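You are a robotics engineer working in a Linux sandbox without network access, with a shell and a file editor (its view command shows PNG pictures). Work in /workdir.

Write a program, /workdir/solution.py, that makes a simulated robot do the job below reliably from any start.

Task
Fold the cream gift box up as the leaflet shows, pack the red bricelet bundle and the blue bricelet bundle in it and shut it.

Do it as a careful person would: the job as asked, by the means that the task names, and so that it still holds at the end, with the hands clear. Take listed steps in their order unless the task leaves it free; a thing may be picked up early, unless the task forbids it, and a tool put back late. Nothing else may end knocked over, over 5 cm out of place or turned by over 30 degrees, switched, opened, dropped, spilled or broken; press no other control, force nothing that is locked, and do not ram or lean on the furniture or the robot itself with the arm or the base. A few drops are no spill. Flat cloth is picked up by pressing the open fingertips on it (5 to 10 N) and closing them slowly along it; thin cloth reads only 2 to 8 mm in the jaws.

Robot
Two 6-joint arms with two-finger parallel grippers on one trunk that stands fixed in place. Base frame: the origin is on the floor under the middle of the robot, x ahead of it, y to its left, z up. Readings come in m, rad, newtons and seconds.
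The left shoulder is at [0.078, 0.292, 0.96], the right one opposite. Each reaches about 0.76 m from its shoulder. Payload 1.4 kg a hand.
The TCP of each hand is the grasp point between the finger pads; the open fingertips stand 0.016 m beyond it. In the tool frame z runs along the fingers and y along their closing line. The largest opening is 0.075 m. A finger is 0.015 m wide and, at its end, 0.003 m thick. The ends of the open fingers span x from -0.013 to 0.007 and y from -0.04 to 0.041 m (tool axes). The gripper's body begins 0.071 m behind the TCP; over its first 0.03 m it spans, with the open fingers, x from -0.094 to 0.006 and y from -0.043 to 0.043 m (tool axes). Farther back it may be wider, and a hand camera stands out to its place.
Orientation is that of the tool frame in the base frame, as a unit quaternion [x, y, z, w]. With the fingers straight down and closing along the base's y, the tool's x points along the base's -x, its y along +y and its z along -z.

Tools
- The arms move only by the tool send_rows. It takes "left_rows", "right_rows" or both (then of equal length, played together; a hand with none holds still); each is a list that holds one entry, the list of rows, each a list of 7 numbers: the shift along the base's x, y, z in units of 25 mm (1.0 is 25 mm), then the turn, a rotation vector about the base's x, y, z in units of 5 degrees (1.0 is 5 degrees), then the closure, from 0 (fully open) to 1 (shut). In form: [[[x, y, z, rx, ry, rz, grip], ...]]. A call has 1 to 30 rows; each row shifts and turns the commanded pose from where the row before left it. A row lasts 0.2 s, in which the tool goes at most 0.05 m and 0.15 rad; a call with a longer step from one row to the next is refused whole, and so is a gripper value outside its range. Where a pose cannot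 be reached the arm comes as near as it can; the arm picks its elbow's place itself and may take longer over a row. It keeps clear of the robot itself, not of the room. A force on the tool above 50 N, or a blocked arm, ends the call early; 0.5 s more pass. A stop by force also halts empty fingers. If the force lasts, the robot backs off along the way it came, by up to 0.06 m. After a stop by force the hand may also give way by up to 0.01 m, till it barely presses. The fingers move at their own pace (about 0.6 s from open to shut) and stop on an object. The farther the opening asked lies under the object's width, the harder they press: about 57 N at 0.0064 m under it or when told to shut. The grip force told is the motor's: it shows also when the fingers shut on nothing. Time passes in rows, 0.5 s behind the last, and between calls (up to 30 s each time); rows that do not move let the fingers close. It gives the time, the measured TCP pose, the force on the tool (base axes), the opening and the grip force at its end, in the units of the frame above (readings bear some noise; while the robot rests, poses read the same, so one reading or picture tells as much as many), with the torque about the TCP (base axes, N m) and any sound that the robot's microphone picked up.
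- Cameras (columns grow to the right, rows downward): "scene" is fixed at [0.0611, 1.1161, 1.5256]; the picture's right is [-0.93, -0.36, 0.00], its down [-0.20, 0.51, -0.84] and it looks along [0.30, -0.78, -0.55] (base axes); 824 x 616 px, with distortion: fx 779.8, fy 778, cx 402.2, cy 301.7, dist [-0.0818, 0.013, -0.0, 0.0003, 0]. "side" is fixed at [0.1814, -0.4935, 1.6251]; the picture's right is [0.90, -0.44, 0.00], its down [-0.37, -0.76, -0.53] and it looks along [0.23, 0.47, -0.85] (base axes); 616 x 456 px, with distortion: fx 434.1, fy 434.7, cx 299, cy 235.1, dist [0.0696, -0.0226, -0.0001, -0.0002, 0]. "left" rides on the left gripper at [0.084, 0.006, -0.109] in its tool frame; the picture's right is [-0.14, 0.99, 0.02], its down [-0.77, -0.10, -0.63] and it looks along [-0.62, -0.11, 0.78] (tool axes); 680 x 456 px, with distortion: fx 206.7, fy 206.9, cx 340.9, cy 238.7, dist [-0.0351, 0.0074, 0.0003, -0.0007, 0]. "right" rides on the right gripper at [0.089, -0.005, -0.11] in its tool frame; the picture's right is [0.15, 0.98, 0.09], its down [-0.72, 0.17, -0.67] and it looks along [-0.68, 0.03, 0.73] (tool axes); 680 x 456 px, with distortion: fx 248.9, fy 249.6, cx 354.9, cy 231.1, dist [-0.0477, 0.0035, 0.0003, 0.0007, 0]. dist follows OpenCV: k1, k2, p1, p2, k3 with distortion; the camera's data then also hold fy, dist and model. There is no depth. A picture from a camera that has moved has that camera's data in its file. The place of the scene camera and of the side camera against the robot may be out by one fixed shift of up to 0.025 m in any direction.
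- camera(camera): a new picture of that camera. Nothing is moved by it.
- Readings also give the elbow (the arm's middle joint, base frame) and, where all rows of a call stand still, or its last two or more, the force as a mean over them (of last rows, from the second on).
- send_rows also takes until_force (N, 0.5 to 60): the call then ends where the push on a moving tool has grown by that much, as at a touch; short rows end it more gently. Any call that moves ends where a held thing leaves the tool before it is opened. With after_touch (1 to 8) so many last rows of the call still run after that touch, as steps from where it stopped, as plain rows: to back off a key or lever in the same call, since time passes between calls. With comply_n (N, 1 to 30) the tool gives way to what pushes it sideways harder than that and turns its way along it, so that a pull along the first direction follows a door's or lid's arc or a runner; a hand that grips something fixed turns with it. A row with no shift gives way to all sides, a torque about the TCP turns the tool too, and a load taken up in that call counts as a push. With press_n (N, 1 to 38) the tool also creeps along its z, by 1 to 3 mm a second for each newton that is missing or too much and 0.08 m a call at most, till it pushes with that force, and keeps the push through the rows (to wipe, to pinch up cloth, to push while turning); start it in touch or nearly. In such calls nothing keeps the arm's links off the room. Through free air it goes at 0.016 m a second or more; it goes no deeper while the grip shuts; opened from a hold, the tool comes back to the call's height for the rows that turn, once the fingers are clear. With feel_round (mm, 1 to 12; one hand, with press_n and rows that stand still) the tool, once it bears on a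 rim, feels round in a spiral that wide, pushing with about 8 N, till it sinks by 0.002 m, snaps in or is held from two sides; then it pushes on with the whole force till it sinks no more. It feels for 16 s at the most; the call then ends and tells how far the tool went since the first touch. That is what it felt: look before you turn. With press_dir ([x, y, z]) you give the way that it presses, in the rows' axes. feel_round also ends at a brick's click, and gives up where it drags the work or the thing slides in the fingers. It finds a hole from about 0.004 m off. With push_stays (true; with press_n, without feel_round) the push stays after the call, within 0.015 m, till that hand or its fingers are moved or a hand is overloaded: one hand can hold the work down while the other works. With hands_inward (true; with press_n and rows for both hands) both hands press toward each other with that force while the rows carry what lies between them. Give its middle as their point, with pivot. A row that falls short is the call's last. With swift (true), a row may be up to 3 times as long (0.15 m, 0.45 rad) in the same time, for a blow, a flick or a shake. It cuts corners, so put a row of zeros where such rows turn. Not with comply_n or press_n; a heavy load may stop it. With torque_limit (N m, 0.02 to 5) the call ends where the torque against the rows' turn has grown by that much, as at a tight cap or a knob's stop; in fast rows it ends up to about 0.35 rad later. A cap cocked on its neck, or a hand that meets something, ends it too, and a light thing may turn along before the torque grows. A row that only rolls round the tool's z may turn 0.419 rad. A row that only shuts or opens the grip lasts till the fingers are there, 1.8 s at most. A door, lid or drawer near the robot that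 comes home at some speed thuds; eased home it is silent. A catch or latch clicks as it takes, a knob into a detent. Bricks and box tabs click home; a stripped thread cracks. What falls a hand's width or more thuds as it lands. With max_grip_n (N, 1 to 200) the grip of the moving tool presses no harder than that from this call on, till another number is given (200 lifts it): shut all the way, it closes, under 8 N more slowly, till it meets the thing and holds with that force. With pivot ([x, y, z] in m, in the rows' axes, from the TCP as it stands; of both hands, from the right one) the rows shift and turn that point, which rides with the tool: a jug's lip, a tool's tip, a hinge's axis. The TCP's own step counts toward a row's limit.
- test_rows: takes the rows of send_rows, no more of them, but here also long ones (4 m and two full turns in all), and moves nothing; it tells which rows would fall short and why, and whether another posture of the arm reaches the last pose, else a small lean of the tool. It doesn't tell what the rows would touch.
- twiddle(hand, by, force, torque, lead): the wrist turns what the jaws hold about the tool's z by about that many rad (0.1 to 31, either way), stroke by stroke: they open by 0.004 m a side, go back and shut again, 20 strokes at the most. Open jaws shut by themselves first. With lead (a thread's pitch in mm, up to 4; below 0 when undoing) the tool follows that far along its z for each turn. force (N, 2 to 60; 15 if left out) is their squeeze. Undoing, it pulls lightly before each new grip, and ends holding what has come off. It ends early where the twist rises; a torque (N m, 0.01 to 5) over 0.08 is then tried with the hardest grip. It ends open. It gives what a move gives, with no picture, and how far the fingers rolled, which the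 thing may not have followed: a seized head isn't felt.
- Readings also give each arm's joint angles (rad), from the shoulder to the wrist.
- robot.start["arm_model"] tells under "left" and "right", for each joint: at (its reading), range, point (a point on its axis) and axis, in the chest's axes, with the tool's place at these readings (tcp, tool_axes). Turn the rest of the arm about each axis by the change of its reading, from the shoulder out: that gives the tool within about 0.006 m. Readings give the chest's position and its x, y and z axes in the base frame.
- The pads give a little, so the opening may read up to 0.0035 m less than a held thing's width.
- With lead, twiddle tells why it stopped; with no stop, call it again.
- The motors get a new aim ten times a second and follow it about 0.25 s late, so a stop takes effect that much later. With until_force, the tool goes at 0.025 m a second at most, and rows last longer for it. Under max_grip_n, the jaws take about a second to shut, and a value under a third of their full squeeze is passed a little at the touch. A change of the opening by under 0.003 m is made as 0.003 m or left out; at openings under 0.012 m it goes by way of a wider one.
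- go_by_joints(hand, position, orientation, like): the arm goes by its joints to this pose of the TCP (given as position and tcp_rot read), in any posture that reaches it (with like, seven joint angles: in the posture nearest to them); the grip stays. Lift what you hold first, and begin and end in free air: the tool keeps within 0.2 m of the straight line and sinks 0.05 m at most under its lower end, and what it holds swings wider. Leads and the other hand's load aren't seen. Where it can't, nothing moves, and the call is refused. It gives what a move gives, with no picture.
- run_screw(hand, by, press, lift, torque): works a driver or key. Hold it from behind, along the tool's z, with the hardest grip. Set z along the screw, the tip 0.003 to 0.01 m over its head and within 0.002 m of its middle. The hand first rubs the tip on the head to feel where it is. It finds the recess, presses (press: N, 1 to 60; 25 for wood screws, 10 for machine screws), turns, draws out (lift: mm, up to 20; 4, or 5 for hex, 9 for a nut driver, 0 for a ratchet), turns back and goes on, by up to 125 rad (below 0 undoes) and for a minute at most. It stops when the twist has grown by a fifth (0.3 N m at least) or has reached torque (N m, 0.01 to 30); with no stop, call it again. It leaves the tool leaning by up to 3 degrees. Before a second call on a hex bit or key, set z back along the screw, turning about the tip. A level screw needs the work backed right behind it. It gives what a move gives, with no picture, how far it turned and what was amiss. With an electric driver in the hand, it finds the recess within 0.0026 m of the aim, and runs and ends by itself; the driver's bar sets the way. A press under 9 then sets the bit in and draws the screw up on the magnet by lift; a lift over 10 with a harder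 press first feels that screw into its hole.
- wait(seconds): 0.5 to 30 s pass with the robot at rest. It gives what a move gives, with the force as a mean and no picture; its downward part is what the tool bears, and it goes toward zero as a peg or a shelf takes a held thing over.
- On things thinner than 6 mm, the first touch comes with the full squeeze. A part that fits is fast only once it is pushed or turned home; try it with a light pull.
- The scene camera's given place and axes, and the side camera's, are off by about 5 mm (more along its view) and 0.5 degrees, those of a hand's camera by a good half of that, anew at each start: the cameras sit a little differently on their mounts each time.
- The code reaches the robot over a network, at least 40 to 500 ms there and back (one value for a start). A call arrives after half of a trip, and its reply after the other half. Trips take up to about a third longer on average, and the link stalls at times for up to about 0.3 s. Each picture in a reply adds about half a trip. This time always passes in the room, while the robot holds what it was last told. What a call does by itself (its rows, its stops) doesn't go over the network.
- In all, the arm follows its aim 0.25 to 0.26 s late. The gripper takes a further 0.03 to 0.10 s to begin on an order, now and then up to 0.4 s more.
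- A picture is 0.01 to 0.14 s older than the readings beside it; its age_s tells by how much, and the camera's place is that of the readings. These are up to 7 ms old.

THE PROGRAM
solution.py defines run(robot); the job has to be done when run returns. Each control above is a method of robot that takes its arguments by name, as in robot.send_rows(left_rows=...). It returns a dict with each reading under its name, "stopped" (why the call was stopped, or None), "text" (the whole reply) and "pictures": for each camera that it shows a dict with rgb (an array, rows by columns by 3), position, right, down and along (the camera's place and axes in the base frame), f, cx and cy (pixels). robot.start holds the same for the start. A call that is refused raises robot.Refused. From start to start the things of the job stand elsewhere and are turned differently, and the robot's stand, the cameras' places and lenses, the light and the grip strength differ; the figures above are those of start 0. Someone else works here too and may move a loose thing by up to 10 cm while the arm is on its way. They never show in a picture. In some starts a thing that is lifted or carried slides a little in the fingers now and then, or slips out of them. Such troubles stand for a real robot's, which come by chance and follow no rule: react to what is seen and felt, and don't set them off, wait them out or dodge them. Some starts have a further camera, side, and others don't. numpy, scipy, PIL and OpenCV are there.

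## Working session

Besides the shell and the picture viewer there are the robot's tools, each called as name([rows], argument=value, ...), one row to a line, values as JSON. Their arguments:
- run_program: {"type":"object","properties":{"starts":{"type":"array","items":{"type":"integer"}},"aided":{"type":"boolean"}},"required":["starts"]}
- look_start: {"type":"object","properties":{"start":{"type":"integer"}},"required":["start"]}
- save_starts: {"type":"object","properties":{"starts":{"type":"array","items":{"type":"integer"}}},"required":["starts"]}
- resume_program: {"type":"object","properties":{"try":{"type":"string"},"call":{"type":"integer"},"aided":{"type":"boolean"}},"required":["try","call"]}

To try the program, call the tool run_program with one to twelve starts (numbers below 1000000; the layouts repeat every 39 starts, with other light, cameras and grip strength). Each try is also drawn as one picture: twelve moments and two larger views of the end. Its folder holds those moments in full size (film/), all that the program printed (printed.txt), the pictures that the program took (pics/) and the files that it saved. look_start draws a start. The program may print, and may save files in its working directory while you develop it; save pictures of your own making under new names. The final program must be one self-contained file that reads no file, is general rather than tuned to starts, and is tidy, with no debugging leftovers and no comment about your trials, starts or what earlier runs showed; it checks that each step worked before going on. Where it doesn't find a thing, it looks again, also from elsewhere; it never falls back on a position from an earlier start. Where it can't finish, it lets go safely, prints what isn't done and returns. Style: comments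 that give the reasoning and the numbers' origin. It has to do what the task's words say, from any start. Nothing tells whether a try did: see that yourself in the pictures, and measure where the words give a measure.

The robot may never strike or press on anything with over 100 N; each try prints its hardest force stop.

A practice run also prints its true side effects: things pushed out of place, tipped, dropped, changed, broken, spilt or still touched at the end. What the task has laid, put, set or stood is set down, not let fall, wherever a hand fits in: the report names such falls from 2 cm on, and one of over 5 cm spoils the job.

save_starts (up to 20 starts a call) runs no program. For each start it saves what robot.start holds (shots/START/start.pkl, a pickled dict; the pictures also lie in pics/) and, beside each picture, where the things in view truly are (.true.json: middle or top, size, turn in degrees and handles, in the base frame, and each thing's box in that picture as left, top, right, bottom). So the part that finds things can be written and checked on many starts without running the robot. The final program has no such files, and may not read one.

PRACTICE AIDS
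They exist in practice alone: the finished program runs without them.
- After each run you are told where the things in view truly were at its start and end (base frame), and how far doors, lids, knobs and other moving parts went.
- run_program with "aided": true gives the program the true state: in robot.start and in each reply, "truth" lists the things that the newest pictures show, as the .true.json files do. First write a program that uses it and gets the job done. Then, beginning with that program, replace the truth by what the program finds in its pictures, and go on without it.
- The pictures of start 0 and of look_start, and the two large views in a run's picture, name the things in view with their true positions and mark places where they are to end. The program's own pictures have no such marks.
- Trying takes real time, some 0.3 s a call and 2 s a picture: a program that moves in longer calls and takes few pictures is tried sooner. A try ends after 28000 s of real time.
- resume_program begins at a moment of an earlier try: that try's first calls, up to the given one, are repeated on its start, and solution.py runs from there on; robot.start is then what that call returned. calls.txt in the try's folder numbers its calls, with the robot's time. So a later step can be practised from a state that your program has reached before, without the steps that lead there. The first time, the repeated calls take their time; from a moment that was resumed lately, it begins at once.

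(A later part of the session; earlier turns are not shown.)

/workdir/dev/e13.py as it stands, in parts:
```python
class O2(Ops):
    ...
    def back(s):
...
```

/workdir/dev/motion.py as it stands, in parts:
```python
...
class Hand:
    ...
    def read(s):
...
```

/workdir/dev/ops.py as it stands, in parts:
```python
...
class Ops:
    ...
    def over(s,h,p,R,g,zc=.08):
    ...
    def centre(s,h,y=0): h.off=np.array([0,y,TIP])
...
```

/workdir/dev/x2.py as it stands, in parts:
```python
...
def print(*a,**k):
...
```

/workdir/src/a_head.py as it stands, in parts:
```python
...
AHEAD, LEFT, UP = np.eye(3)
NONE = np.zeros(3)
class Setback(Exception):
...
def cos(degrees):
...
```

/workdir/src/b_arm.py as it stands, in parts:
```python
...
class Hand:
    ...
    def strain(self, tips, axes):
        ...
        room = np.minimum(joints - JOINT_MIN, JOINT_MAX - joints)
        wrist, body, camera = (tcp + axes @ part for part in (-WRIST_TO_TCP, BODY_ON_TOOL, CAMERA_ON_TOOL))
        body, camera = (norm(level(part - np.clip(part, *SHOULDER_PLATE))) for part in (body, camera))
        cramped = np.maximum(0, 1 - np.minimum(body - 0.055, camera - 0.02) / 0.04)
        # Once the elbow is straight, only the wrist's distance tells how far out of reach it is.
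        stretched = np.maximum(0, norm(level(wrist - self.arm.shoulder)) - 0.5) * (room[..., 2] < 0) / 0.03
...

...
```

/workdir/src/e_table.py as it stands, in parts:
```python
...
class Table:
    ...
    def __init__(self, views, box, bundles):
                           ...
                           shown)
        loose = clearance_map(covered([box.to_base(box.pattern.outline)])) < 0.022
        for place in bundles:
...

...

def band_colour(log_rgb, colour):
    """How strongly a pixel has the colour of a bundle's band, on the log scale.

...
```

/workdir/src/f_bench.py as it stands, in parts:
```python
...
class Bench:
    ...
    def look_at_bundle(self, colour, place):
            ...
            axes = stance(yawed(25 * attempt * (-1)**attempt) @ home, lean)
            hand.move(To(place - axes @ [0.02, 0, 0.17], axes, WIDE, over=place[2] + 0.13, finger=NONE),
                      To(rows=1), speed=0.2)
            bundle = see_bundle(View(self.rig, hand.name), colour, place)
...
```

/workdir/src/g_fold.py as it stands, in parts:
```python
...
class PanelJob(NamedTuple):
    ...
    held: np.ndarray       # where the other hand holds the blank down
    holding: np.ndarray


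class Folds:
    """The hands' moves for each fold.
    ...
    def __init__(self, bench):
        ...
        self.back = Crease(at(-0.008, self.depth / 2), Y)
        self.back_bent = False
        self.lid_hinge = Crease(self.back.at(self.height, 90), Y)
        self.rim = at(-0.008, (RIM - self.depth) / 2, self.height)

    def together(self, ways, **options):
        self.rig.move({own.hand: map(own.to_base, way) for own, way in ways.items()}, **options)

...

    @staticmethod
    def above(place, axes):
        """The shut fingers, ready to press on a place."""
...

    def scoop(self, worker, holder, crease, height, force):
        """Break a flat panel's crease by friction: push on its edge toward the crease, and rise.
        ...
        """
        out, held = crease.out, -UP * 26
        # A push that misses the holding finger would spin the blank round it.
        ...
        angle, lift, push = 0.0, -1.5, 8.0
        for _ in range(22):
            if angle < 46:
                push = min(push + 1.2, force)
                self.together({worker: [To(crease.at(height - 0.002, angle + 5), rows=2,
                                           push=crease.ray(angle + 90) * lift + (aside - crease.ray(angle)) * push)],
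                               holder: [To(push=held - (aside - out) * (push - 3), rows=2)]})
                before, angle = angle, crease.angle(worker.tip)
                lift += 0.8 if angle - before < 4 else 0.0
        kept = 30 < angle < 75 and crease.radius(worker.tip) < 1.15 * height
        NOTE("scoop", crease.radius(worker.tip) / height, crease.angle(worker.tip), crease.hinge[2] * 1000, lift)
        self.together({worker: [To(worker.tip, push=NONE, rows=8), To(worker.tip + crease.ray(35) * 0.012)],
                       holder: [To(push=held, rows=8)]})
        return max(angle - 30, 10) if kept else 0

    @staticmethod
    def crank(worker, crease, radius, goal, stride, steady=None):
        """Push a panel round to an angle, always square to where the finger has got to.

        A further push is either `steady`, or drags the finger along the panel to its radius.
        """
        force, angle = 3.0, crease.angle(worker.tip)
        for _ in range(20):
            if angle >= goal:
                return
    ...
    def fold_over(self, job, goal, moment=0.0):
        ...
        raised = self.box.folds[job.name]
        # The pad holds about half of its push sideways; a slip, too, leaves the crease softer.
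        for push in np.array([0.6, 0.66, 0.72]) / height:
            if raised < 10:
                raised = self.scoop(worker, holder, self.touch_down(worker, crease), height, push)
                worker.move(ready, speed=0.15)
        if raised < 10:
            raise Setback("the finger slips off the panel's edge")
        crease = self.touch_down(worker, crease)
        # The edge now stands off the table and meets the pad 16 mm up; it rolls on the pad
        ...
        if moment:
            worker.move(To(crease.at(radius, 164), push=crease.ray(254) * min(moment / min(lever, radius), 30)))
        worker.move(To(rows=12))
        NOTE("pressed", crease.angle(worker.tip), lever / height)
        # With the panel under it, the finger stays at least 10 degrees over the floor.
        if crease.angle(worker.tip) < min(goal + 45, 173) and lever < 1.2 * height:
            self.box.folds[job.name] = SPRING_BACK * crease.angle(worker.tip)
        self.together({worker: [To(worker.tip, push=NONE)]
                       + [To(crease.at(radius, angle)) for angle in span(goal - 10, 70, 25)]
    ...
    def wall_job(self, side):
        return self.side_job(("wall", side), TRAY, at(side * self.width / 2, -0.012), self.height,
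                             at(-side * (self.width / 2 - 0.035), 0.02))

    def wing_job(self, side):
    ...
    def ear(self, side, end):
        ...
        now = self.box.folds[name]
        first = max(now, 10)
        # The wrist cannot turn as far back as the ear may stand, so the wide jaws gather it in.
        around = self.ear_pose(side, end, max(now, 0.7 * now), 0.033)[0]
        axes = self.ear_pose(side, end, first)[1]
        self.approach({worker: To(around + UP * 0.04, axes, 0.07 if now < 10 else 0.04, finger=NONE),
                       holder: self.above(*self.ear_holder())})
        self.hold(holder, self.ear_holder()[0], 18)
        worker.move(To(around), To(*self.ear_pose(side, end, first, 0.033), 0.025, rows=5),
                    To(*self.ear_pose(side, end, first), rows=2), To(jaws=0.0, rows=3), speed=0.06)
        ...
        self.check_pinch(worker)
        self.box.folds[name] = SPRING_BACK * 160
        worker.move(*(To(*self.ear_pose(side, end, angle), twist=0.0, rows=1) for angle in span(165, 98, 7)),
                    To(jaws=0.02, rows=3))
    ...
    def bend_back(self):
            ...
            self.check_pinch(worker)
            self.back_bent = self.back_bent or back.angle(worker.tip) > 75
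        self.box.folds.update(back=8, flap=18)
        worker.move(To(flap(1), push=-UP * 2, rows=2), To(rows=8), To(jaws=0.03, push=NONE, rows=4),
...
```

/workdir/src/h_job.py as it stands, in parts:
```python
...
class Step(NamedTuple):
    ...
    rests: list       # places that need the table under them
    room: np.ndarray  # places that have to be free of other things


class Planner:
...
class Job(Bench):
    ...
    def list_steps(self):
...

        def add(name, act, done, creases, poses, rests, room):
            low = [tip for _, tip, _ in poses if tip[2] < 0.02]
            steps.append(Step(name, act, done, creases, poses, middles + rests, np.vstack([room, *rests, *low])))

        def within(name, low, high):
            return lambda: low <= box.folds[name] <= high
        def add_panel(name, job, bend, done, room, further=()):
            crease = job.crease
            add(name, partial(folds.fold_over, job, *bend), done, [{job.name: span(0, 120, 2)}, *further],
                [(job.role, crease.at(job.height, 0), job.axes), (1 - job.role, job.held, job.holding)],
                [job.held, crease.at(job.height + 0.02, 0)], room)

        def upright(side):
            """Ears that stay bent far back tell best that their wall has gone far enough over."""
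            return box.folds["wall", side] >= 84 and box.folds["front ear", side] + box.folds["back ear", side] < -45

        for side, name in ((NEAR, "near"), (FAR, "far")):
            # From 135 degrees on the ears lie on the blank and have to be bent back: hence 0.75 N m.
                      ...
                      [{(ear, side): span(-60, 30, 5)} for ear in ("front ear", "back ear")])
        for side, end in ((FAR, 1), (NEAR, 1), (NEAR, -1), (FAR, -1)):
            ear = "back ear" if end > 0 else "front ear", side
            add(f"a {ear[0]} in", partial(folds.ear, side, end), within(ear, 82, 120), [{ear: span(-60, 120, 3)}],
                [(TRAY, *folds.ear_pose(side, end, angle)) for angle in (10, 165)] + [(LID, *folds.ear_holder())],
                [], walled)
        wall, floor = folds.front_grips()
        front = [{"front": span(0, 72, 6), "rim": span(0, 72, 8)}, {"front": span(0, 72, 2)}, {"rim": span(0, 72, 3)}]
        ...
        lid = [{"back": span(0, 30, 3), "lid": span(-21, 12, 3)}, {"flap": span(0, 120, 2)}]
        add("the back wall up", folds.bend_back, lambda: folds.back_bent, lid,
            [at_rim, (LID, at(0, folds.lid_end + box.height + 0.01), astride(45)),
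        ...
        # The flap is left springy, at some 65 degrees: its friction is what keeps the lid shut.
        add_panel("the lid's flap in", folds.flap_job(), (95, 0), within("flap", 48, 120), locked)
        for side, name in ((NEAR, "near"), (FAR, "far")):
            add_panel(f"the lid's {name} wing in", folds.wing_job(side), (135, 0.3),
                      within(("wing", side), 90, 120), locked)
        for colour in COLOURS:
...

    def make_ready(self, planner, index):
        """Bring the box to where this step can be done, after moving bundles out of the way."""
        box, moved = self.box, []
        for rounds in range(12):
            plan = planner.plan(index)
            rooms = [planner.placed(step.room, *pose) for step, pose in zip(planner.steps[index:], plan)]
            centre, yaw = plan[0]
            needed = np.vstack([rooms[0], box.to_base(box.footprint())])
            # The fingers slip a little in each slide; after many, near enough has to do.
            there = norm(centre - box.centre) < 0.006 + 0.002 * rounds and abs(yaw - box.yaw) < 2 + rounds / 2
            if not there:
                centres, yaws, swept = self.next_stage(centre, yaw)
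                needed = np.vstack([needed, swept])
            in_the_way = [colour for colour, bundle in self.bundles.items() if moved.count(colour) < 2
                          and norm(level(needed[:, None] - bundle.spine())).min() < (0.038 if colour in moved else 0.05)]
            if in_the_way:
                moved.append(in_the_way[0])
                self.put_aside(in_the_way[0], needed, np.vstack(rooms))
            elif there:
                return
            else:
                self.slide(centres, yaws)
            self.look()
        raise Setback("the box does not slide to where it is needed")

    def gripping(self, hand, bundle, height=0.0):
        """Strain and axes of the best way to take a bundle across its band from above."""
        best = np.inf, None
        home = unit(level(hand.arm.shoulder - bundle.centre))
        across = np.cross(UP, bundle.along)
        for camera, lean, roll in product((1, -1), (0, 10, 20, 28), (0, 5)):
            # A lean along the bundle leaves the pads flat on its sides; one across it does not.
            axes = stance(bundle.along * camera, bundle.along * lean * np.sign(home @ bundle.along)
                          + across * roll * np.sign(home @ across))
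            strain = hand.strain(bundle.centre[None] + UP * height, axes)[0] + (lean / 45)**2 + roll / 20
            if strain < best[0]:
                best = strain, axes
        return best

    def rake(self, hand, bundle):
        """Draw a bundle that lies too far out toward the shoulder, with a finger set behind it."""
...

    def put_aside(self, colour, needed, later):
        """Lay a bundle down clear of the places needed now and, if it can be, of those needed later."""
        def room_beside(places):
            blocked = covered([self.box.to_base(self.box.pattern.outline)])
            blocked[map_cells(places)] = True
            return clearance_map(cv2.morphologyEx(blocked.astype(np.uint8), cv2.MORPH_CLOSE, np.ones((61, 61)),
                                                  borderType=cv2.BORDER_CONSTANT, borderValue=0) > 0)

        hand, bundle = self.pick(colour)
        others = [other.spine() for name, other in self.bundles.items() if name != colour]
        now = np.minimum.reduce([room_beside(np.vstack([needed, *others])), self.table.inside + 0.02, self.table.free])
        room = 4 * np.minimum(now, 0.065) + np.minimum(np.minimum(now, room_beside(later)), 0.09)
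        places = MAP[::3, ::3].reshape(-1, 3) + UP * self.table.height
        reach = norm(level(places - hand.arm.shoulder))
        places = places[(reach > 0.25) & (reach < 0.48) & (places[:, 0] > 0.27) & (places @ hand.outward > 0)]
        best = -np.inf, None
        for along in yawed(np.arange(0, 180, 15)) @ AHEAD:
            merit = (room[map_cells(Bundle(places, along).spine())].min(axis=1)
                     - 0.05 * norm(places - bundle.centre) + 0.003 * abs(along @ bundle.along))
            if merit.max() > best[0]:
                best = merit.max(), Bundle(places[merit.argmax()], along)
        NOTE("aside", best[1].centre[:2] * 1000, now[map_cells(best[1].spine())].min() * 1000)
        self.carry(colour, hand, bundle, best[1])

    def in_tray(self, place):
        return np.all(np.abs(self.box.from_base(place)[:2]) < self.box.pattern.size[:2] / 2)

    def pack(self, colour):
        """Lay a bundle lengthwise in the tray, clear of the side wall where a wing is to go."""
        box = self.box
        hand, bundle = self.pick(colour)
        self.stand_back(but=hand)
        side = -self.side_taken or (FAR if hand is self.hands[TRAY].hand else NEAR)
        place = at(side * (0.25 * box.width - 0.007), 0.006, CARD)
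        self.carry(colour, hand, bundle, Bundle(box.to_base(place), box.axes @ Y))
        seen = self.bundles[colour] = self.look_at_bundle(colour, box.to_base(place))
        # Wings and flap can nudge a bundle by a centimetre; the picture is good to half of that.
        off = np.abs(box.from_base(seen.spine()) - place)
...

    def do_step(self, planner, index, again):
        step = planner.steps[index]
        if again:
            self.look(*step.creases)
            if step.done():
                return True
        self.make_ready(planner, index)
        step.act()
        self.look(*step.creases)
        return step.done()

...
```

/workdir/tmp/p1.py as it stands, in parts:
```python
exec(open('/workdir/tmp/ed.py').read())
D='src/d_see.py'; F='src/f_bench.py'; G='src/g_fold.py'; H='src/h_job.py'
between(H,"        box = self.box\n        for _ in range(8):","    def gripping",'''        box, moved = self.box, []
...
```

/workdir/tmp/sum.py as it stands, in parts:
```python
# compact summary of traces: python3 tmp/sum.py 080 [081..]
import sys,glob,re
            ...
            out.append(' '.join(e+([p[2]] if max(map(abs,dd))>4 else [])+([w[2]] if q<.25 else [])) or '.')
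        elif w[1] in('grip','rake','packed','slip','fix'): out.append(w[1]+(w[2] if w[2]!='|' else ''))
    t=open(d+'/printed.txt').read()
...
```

```bash
cd /workdir && python3 - <<'E'
exec(open('/workdir/tmp/ed.py').read())
between('src/b_arm.py','        wrist, body, camera = (tcp','        # Once the elbow','''        wrist, *parts = (tcp + axes @ part for part in (-WRIST_TO_TCP, BODY_ON_TOOL, CAMERA_ON_TOOL,
                                                        (BODY_ON_TOOL + CAMERA_ON_TOOL) / 2))
        body, camera, bracket = (norm(level(part - np.clip(part, *SHOULDER_PLATE))) for part in parts)
        cramped = np.maximum(0, 1 - np.min([body - 0.055, camera - 0.02, bracket - 0.02], axis=0) / 0.04)
''')
# table
between('src/e_table.py','        loose = clearance_map(','def band_colour','''        # The blank, the bundles and the robot's own foot have edges too.
        other = (clearance_map(covered([box.to_base(box.pattern.outline)])) < 0.022) | (MAP[..., 0] < 0.15)
        for place in bundles:
            other |= norm(MAP - level(place)) < 0.11
        slopes[other] = 0
        borne = np.array([box.centre, *bundles])
        # The front edge and both ends are square to each other.
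        edges = max(([self.edge(slopes, borne, front + turn) for turn in (0, -90, 90)] for front in span(145, 215, 1)),
                    key=lambda edges: sum(votes for votes, _ in edges))
        self.inside = np.min([inside for _, inside in edges], axis=0)
        # Any other clear edge is the foot of something; keep off it and all that is behind it.
        # Wood figure makes steps of up to 4 % a cell, the leaflet's foot of 15 % and more.
        feet = ((norm(slopes) > 0.09) & (self.inside > 0.04) & (np.sum(shown, axis=0) >= 3)
                & (MAP[..., 0] > borne[:, 0].min()))
        feet = cv2.morphologyEx(feet.astype(np.uint8), cv2.MORPH_OPEN, np.ones((2, 2)))
        self.free = clearance_map(np.cumsum(feet, axis=0) > 0)

    @staticmethod
    def edge(slopes, borne, outward):
        """The clearest straight edge that faces this heading, beyond the places borne.

        Gives its votes and each cell's distance inside it.
        """
        normal = yawed(outward) @ AHEAD
        steps = slopes[..., :3] * normal[0] + slopes[..., 3:] * normal[1]
        distance = MAP @ normal - np.max(borne @ normal)
        cells = distance > 0.03
        strength = norm(steps[cells])**2
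        votes = np.bincount(np.rint(distance[cells] / CELL).astype(int), strength / (strength + 0.04**2), minlength=1)
        # It takes a 4 % step along 0.1 m to count; else the table runs on out of the map.
        if votes.max() < 0.5 * 0.1 / CELL:
            return 0, np.full_like(distance, np.inf)
        return votes.max(), votes.argmax() * CELL - distance


''')
# folds
f='src/g_fold.py'
sub(f,'''        self.back_bent = False
''','')
sub(f,'''        self.rim = at(-0.008, (RIM - self.depth) / 2, self.height)
''','''        self.rim = at(-0.008, (RIM - self.depth) / 2, self.height)
        self.felt = dict.fromkeys(self.box.folds, 0)  # how often each crease was felt to go all the way
        self.slips = 0                                # how often a fingertip has slipped off a fresh edge
''')
between(f,'    def scoop(self','        out, held = crease.out','''    def scoop(self, worker, holder, crease, height):
        """Break a flat panel's crease by friction: push on its edge toward the crease, and rise.

        Gives the angle at which the panel stays, some 30 degrees back.
        """
        # The fingertip holds about half of its push sideways, but not with every grip.
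        force = min((0.6 + 0.13 * self.slips) / height, 19)
''')
between(f,'        for _ in range(22):','    @staticmethod\n    def crank','''        for _ in range(22):
            push = min(push + 1.2, force)
            self.together({worker: [To(crease.at(height - 0.002, angle + 5), rows=2,
                                       push=crease.ray(angle + 90) * lift + (aside - crease.ray(angle)) * push)],
                           holder: [To(push=held - (aside - out) * (push - 3), rows=2)]})
            before, angle = angle, crease.angle(worker.tip)
            if angle > 45:
                break
            if angle - before < 4:
                lift += 0.8
            elif angle - before > 6.5 and angle > 24:
                # The crease has begun to give, and would now snap through.
                lift, force = 0.8 * lift, max(0.8 * force, 8)
        lost = angle > 75 or crease.radius(worker.tip) > 1.15 * height
        NOTE("scoop", crease.radius(worker.tip) / height, crease.angle(worker.tip), before, lift)
        self.together({worker: [To(worker.tip, push=NONE, rows=8), To(worker.tip + crease.ray(35) * 0.012)],
                       holder: [To(push=held, rows=2 if lost else 8)]})
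        if lost or angle < 30:
            self.slips += before < 24
            raise Setback("the finger has lost the panel's edge")
        return angle - 30

''')
between(f,'        # The pad holds about half of its push sideways; a slip','        crease = self.touch_down(worker, crease)','''        if raised < 10:
            raised = self.scoop(worker, holder, self.touch_down(worker, crease), height)
            worker.move(ready, speed=0.15)
''')
sub(f,'''        if crease.angle(worker.tip) < min(goal + 45, 173) and lever < 1.2 * height:
            self.box.folds[job.name] = SPRING_BACK * crease.angle(worker.tip)
''','''        if goal <= crease.angle(worker.tip) < min(goal + 45, 175) and lever < 1.2 * height:
            self.felt[job.name] += 1
            self.box.folds.update({job.name: SPRING_BACK * crease.angle(worker.tip), **dict.fromkeys(job.ears, -42)})
''')
sub(f,'''    holding: np.ndarray

''','''    holding: np.ndarray
    ears: tuple = ()       # those that hang on it; they end bent back by some 42 degrees

''')
sub(f,'''        return self.side_job(("wall", side), TRAY, at(side * self.width / 2, -0.012), self.height,
                             at(-side * (self.width / 2 - 0.035), 0.02))
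''','''        job = self.side_job(("wall", side), TRAY, at(side * self.width / 2, -0.012), self.height,
                            at(-side * (self.width / 2 - 0.035), 0.02))
        return job._replace(ears=(("front ear", side), ("back ear", side)))
''')
sub(f,'''            worker.move(To(crease.at(radius, 164), push=crease.ray(254) * min(moment / min(lever, radius), 30)))
''','''            force = moment * (1 + 0.2 * self.felt[job.name]) / min(lever, radius)
            worker.move(To(crease.at(radius, 164), push=crease.ray(254) * min(force, 30)))
''')
between(f,'        first = max(now, 10)','        self.hold(holder, self.ear_holder()','''        # The wrist cannot turn as far back as the ear may stand, so the wide jaws gather it in
        # from anywhere between -48 and 25 degrees.
        first, middle = (10, -29) if now < 20 else (now, now)
        around, axes = self.ear_pose(side, end, middle, 0.033)[0], self.ear_pose(side, end, first)[1]
        self.approach({worker: To(around + UP * 0.04, axes, 0.07 if now < 20 else 0.045, finger=NONE),
                       holder: self.above(*self.ear_holder())})
''')
sub(f,'''        self.box.folds[name] = SPRING_BACK * 160
''','''        self.felt[name] += 1
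        self.box.folds[name] = SPRING_BACK * 160
''')
sub(f,'''            self.back_bent = self.back_bent or back.angle(worker.tip) > 75
''','''            self.felt["back"] += back.angle(worker.tip) > 75
''')
f='src/h_job.py'
between(f,'        def within(name, low, high):','            add(name, partial(folds.fold_over','''        def add_panel(name, job, bend, least, room):
            def done():
                """Card on card is hard to see, so a fold that was felt twice counts as it is."""
                # Ears that stay bent far back tell best that their wall has gone far enough over.
                seen = box.folds[job.name] >= least and all(box.folds[ear] < -20 for ear in job.ears)
                return folds.felt[job.name] >= (1 if seen else 2)

            crease = job.crease
''')
between(f,'            add(name, partial(folds.fold_over','        for side, end in ((FAR, 1)','''            add(name, partial(folds.fold_over, job, *bend), done,
                [{job.name: span(0, 110, 2)}, *({ear: span(-60, 30, 5)} for ear in job.ears)],
                [(job.role, crease.at(job.height, 0), job.axes), (1 - job.role, job.held, job.holding)],
                [job.held, crease.at(job.height + 0.02, 0)], room)

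        for side, name in ((NEAR, "near"), (FAR, "far")):
            # From 135 degrees on the ears lie on the blank and have to be bent back: hence 0.75 N m.
            add_panel(f"the {name} side wall up", folds.wall_job(side), (135, 0.75), 84, flat)
''')
sub(f,'''            add(f"a {ear[0]} in", partial(folds.ear, side, end), within(ear, 82, 120), [{ear: span(-60, 120, 3)}],''','''            add(f"a {ear[0]} in", partial(folds.ear, side, end), partial(folds.felt.get, ear), [{ear: span(-60, 99, 3)}],''')
sub(f,'lambda: folds.back_bent, lid,','partial(folds.felt.get, "back"), lid,')
sub(f,'(95, 0), within("flap", 48, 120), locked)','(95, 0), 48, locked)')
sub(f,'''(135, 0.3),
                      within(("wing", side), 90, 120), locked)''','''(135, 0.3), 86, locked)''')
sub(f,'''        step.act()
        self.look(*step.creases)
        return step.done()''','''        step.act()
        return self.check(step)''')
sub(f,'''    def do_step(self, planner, index, again):
        step = planner.steps[index]
        if again:
            self.look(*step.creases)
            if step.done():
                return True
''','''    def check(self, step):
        """Look at the box. A crease that was bent between the jaws is better felt than seen."""
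        self.look(*[] if step.pinched and step.done() else step.creases)
        return step.done()

    def do_step(self, planner, index, again):
        step = planner.steps[index]
        if again and self.check(step):
            return True
''')
sub(f,'''    room: np.ndarray  # places that have to be free of other things
''','''    room: np.ndarray  # places that have to be free of other things
    pinched: bool     # whether the jaws hold the card all the way, and so know its angle
''')
sub(f,'def add(name, act, done, creases, poses, rests, room):','def add(name, act, done, creases, poses, rests, room, pinched=False):')
sub(f,'''            steps.append(Step(name, act, done, creases, poses, middles + rests, np.vstack([room, *rests, *low])))''','''            room = np.vstack([room, *rests, *low])
            steps.append(Step(name, act, done, creases, poses, middles + rests, room, pinched))''')
sub(f,'''                [], walled)
        wall, floor''','''                [], walled, pinched=True)
        wall, floor''')
between(f,'    def make_ready(self','    @staticmethod\n    def holds','''    def make_ready(self, planner, index):
        """Bring the box to where this step can be done, after moving bundles out of the way."""
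        box = self.box
        for rounds in range(12):
            plan = planner.plan(index)
            rooms = [planner.placed(step.room, *pose) for step, pose in zip(planner.steps[index:], plan)]
            centres, yaws, swept = self.next_stage(*plan[0])
            # The fingers slip a little in each slide; after many, near enough has to do.
            there = (norm(centres[-1] - box.centre) < 0.006 + 0.002 * rounds
                     and abs(yaws[-1] - box.yaw) < 2 + rounds / 2)
            needed = np.vstack([rooms[0], swept])
            if not any(self.put_aside(colour, needed, np.vstack(rooms)) for colour in self.bundles):
                if there:
                    return
                self.slide(centres, yaws)
            self.look()
        raise Setback("the box does not slide to where it is needed")

    @staticmethod
    def gripping(hand, bundle):
        """Strain and axes of the best way to take a bundle across its band from above."""
        best = np.inf, None
        for camera, lean, roll in product((1, -1), span(-28, 28, 7), (-5, 0, 5)):
            # A lean along the bundle leaves the pads flat on its sides; one across it does not.
            axes = stance(bundle.along * camera, bundle.along * lean + np.cross(UP, bundle.along) * roll)
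            strain = hand.strain(bundle.centre[None], axes)[0] + (lean / 45)**2 + abs(roll) / 20
            if strain < best[0]:
                best = strain, axes
        return best

    def nudge(self, hand, bundle):
        """Push a bundle that lies too far out or too close in to a better place, and give that place."""
        home = unit(level(hand.arm.shoulder - bundle.centre))
        best = np.inf, None
        for turn, size in zip((0, 90, 180, 270), (BUNDLE_LENGTH, BUNDLE_WIDTH) * 2):
            way = yawed(turn) @ bundle.along
            stroke = bundle.centre + np.outer([-0.03 - size / 2, 0.075 - size / 2], way) + UP * 0.008
            moved = Bundle(bundle.centre + way * 0.075, bundle.along)
            room = np.minimum(self.table.inside, self.table.free)[map_cells(moved.spine())].min()
            cost = self.gripping(hand, moved)[0] + 20 * (room < 0.04)
            # With the camera to one side, neither it nor the gripper's body comes low in a lean.
            for camera, lean in product((1, -1), span(-30, 45, 15)):
                axes = stance(np.cross(UP, home) * camera, home * lean)
                strain = cost + hand.strain(stroke, axes).max()
                if strain < best[0]:
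                    best = strain, (*stroke, axes, moved.centre)
        first, last, axes, place = best[1]
        NOTE("rake", best[0])
        clear = last + unit(first - last) * 0.02
        hand.move(To(first, axes, 0.0, over=first[2] + 0.06, finger=NONE), speed=0.15)
        hand.move(To(last), To(clear), To(clear + UP * 0.07), speed=0.04)
        return place

    def pick(self, colour):
        """Take a bundle, gently. Gives the hand and the bundle as it lay."""
        place, seen = self.bundles[colour].centre, None
        for _ in range(6):
            bundle = self.bundles[colour] = seen or self.look_at_bundle(colour, place)
            place, seen = bundle.centre, None
            hand = self.nearer_hand(place)
            strain, axes = self.gripping(hand, bundle)
            if strain > 1.2 and not self.in_tray(place):
                place = self.nudge(hand, bundle)
                continue
            grip = place + UP * GRIP_HEIGHT
            hand.move(To(grip + UP * 0.07, axes, WIDE, over=grip[2] + HIGH, finger=NONE), To(rows=1), speed=0.15)
            # It may have been moved while the hand was on its way.
            seen = see_bundle(View(self.rig, hand.name), colour, place)
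            NOTE("close", *([(seen.centre - place)[:2] * 1000] if seen else []))
            if not seen or norm(seen.centre - place) > 0.007 or abs(seen.along @ bundle.along) < cos(7):
                continue
            hand.move(To(jaws=BUNDLE_WIDTH + 0.016 if self.in_tray(place) else WIDE), To(grip), speed=0.06)
            hand.move(To(jaws=0.0, rows=1), To(rows=8), max_grip_n=GRIP_FORCE)
            NOTE("grip", hand.opening * 1000)
            if self.holds(hand):
                return hand, Bundle(level(hand.tip) + UP * place[2], bundle.along)
            self.let_go(hand)
            seen = None
        raise Setback(f"the {colour} bundle could not be taken")

''')
between(f,'    def put_aside(self','    def in_tray','''    def put_aside(self, colour, needed, later):
        """Move a bundle clear of the places needed now and, if it can be, of those needed later.

        Tells whether it was moved.
        """
        def room_beside(places):
            blocked = covered([self.box.to_base(self.box.pattern.outline)])
            blocked[map_cells(places)] = True
            return clearance_map(cv2.morphologyEx(blocked.astype(np.uint8), cv2.MORPH_CLOSE, np.ones((61, 61)),
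                                                  borderType=cv2.BORDER_CONSTANT, borderValue=0) > 0)

        def gap(bundle):
            return norm(level(needed[:, None] - bundle.spine())).min()

        bundle = self.bundles[colour]
        if gap(bundle) > 0.05:
            return False
        hand = self.nearer_hand(bundle.centre)
        others = [other.spine() for name, other in self.bundles.items() if name != colour]
        now = np.minimum.reduce([room_beside(np.vstack([needed, *others])), self.table.inside + 0.02, self.table.free])
        room = 4 * np.minimum(now, 0.065) + np.minimum(np.minimum(now, room_beside(later)), 0.09)
        places = MAP[::3, ::3].reshape(-1, 3) + UP * self.table.height
        reach = norm(level(places - hand.arm.shoulder))
        places = places[(reach > 0.25) & (reach < 0.48) & (places[:, 0] > 0.27) & (places @ hand.outward > 0)]
        best = -np.inf, None
        for along in yawed(np.arange(0, 180, 15)) @ AHEAD:
            merit = (room[map_cells(Bundle(places, along).spine())].min(axis=1)
                     - 0.05 * norm(places - bundle.centre) + 0.003 * abs(along @ bundle.along))
            if merit.max() > best[0]:
                best = merit.max(), Bundle(places[merit.argmax()], along)
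        if gap(best[1]) < gap(bundle) + 0.01:
            return False
        NOTE("aside", best[1].centre[:2] * 1000, gap(best[1]) * 1000)
        self.carry(colour, *self.pick(colour), best[1])
        return True

''')
sub('src/f_bench.py','''            hand.move(To(place - axes @ [0.02, 0, 0.17], axes, WIDE, over=place[2] + 0.13, finger=NONE),
                      To(rows=1), speed=0.2)''','''            tip = place - axes @ [max(0.02, 0.27 - norm(home)), 0, 0.17]
            hand.move(To(tip, axes, WIDE, over=place[2] + 0.13, finger=NONE), To(rows=1), speed=0.2)''')
sub('tmp/sum.py',"in('grip','rake'","in('close','grip','rake'")
E
sh mk.sh x2 | grep -v attr
cat > tmp/a.py <<'E'
exec(open('/workdir/tmp/off.py').read())
class V:
    def __init__(s,i,m): s.r=i.astype(np.float32),m
    def from_above(s,h): return s.r
rows=[]
for s in sys.argv[1:]:
    a,size,c,yaw,way,places=pickle.load(open(f'/workdir/tmp/tab{s}.pkl','rb')); box=Box(Pattern(*size),c,yaw); box.way=way
    views=[V(*x) for x in a]; images,shown=zip(*(v.r for v in views))
    g=(np.exp(median_of(images,shown))-12).clip(0,255).astype(np.uint8)[...,::-1].copy()
    t0=time.time(); t=Table(views,box,places); g[abs(t.inside)<.003]=(0,255,0); g[(t.free>0)&(t.free<.005)]=(0,0,255)
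    rows.append(g[::-1,::-1])
print(time.time()-t0); rows+=[rows[0]*0]*(-len(rows)%3)
cv2.imwrite('/workdir/tmp/m.png',np.vstack([np.hstack(rows[i:i+3]) for i in range(0,len(rows),3)]))
E
cp tmp/a.py tmp/tab.py; python3 tmp/tab.py 0 1 2 3 4 7 17 19 24 37 & (cd tmp; python3 t8.py); wait
```

```text
0.6831560134887695
0 A91s.s.s.s.....s...s.... | 1 s.A95s.s.........s.... | 2 A239s.s..........s.... | 3 A89s....s.......A96s.... | 4 A90s.A93s...s......s.ss.... | 5 A164s.s..........s.... | 6 A90s.A92s..........s.... | 7 A228s.s..........s.... | 8 s.A94s..........A94s.... | 9 .s..........s.... | 10 A92s.A91s.s.......s..s.s... | 11 s...........A92s.... | 12 .s.....s.....s.... | 13 .A87s..........s.... | 14 .ss..........s..RAKE1.4.. | 15 A91s.s.........A94s.s.s... | 16 A91s.A93ss.....s.....s.... | 17 A341ss.s..........s.... | 18 A92s...........s.... | 19 A230A96s.s..........s.... | 20 s.s..........ss.... | 21 s...........s.... | 22 A92s.A91ss.....s.....s.... | 23 .A90s..........s.... | 24 A92s.A90s.s........s.ss.... | 25 A92s.A91s..........s.... | 26 A225.s..........s.... | 27 A213s.s..........s.... | 28 A52s.A95s.s........s.s.s... | 29 A76ss.A92ss...s......s.s.s... | 30 A95ss...........s.... | 31 A94s.A92s..........s.... | 32 A129s...........s.... | 33 .A91s..........s.... | 34 A89s.s.........A94s.ss.... | 35 A110A90s.s..........s.... | 36 s.A169s.........s.ss.... | 37 s.s........A90s..ss..RAKE4.5.. | 38 A163A98s.s........s..ss.... | 
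```

View /workdir/tmp/m.png

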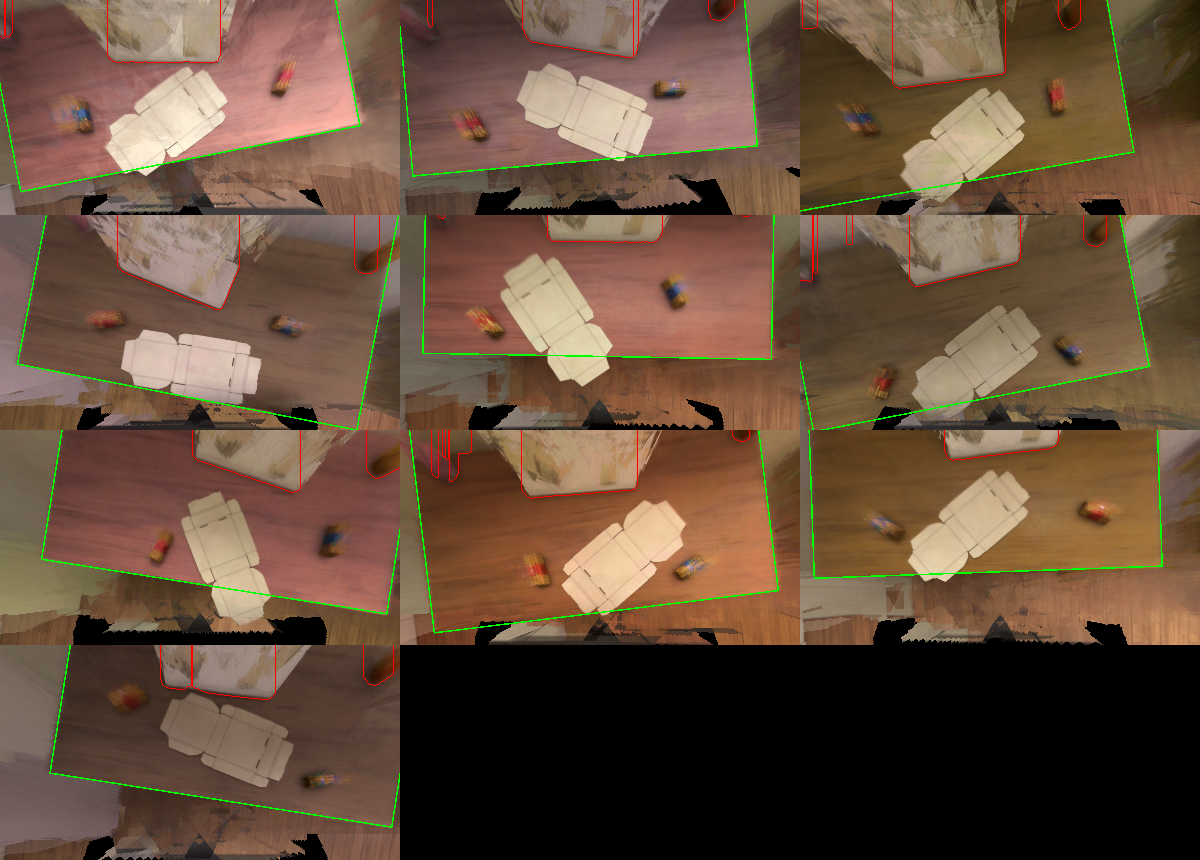

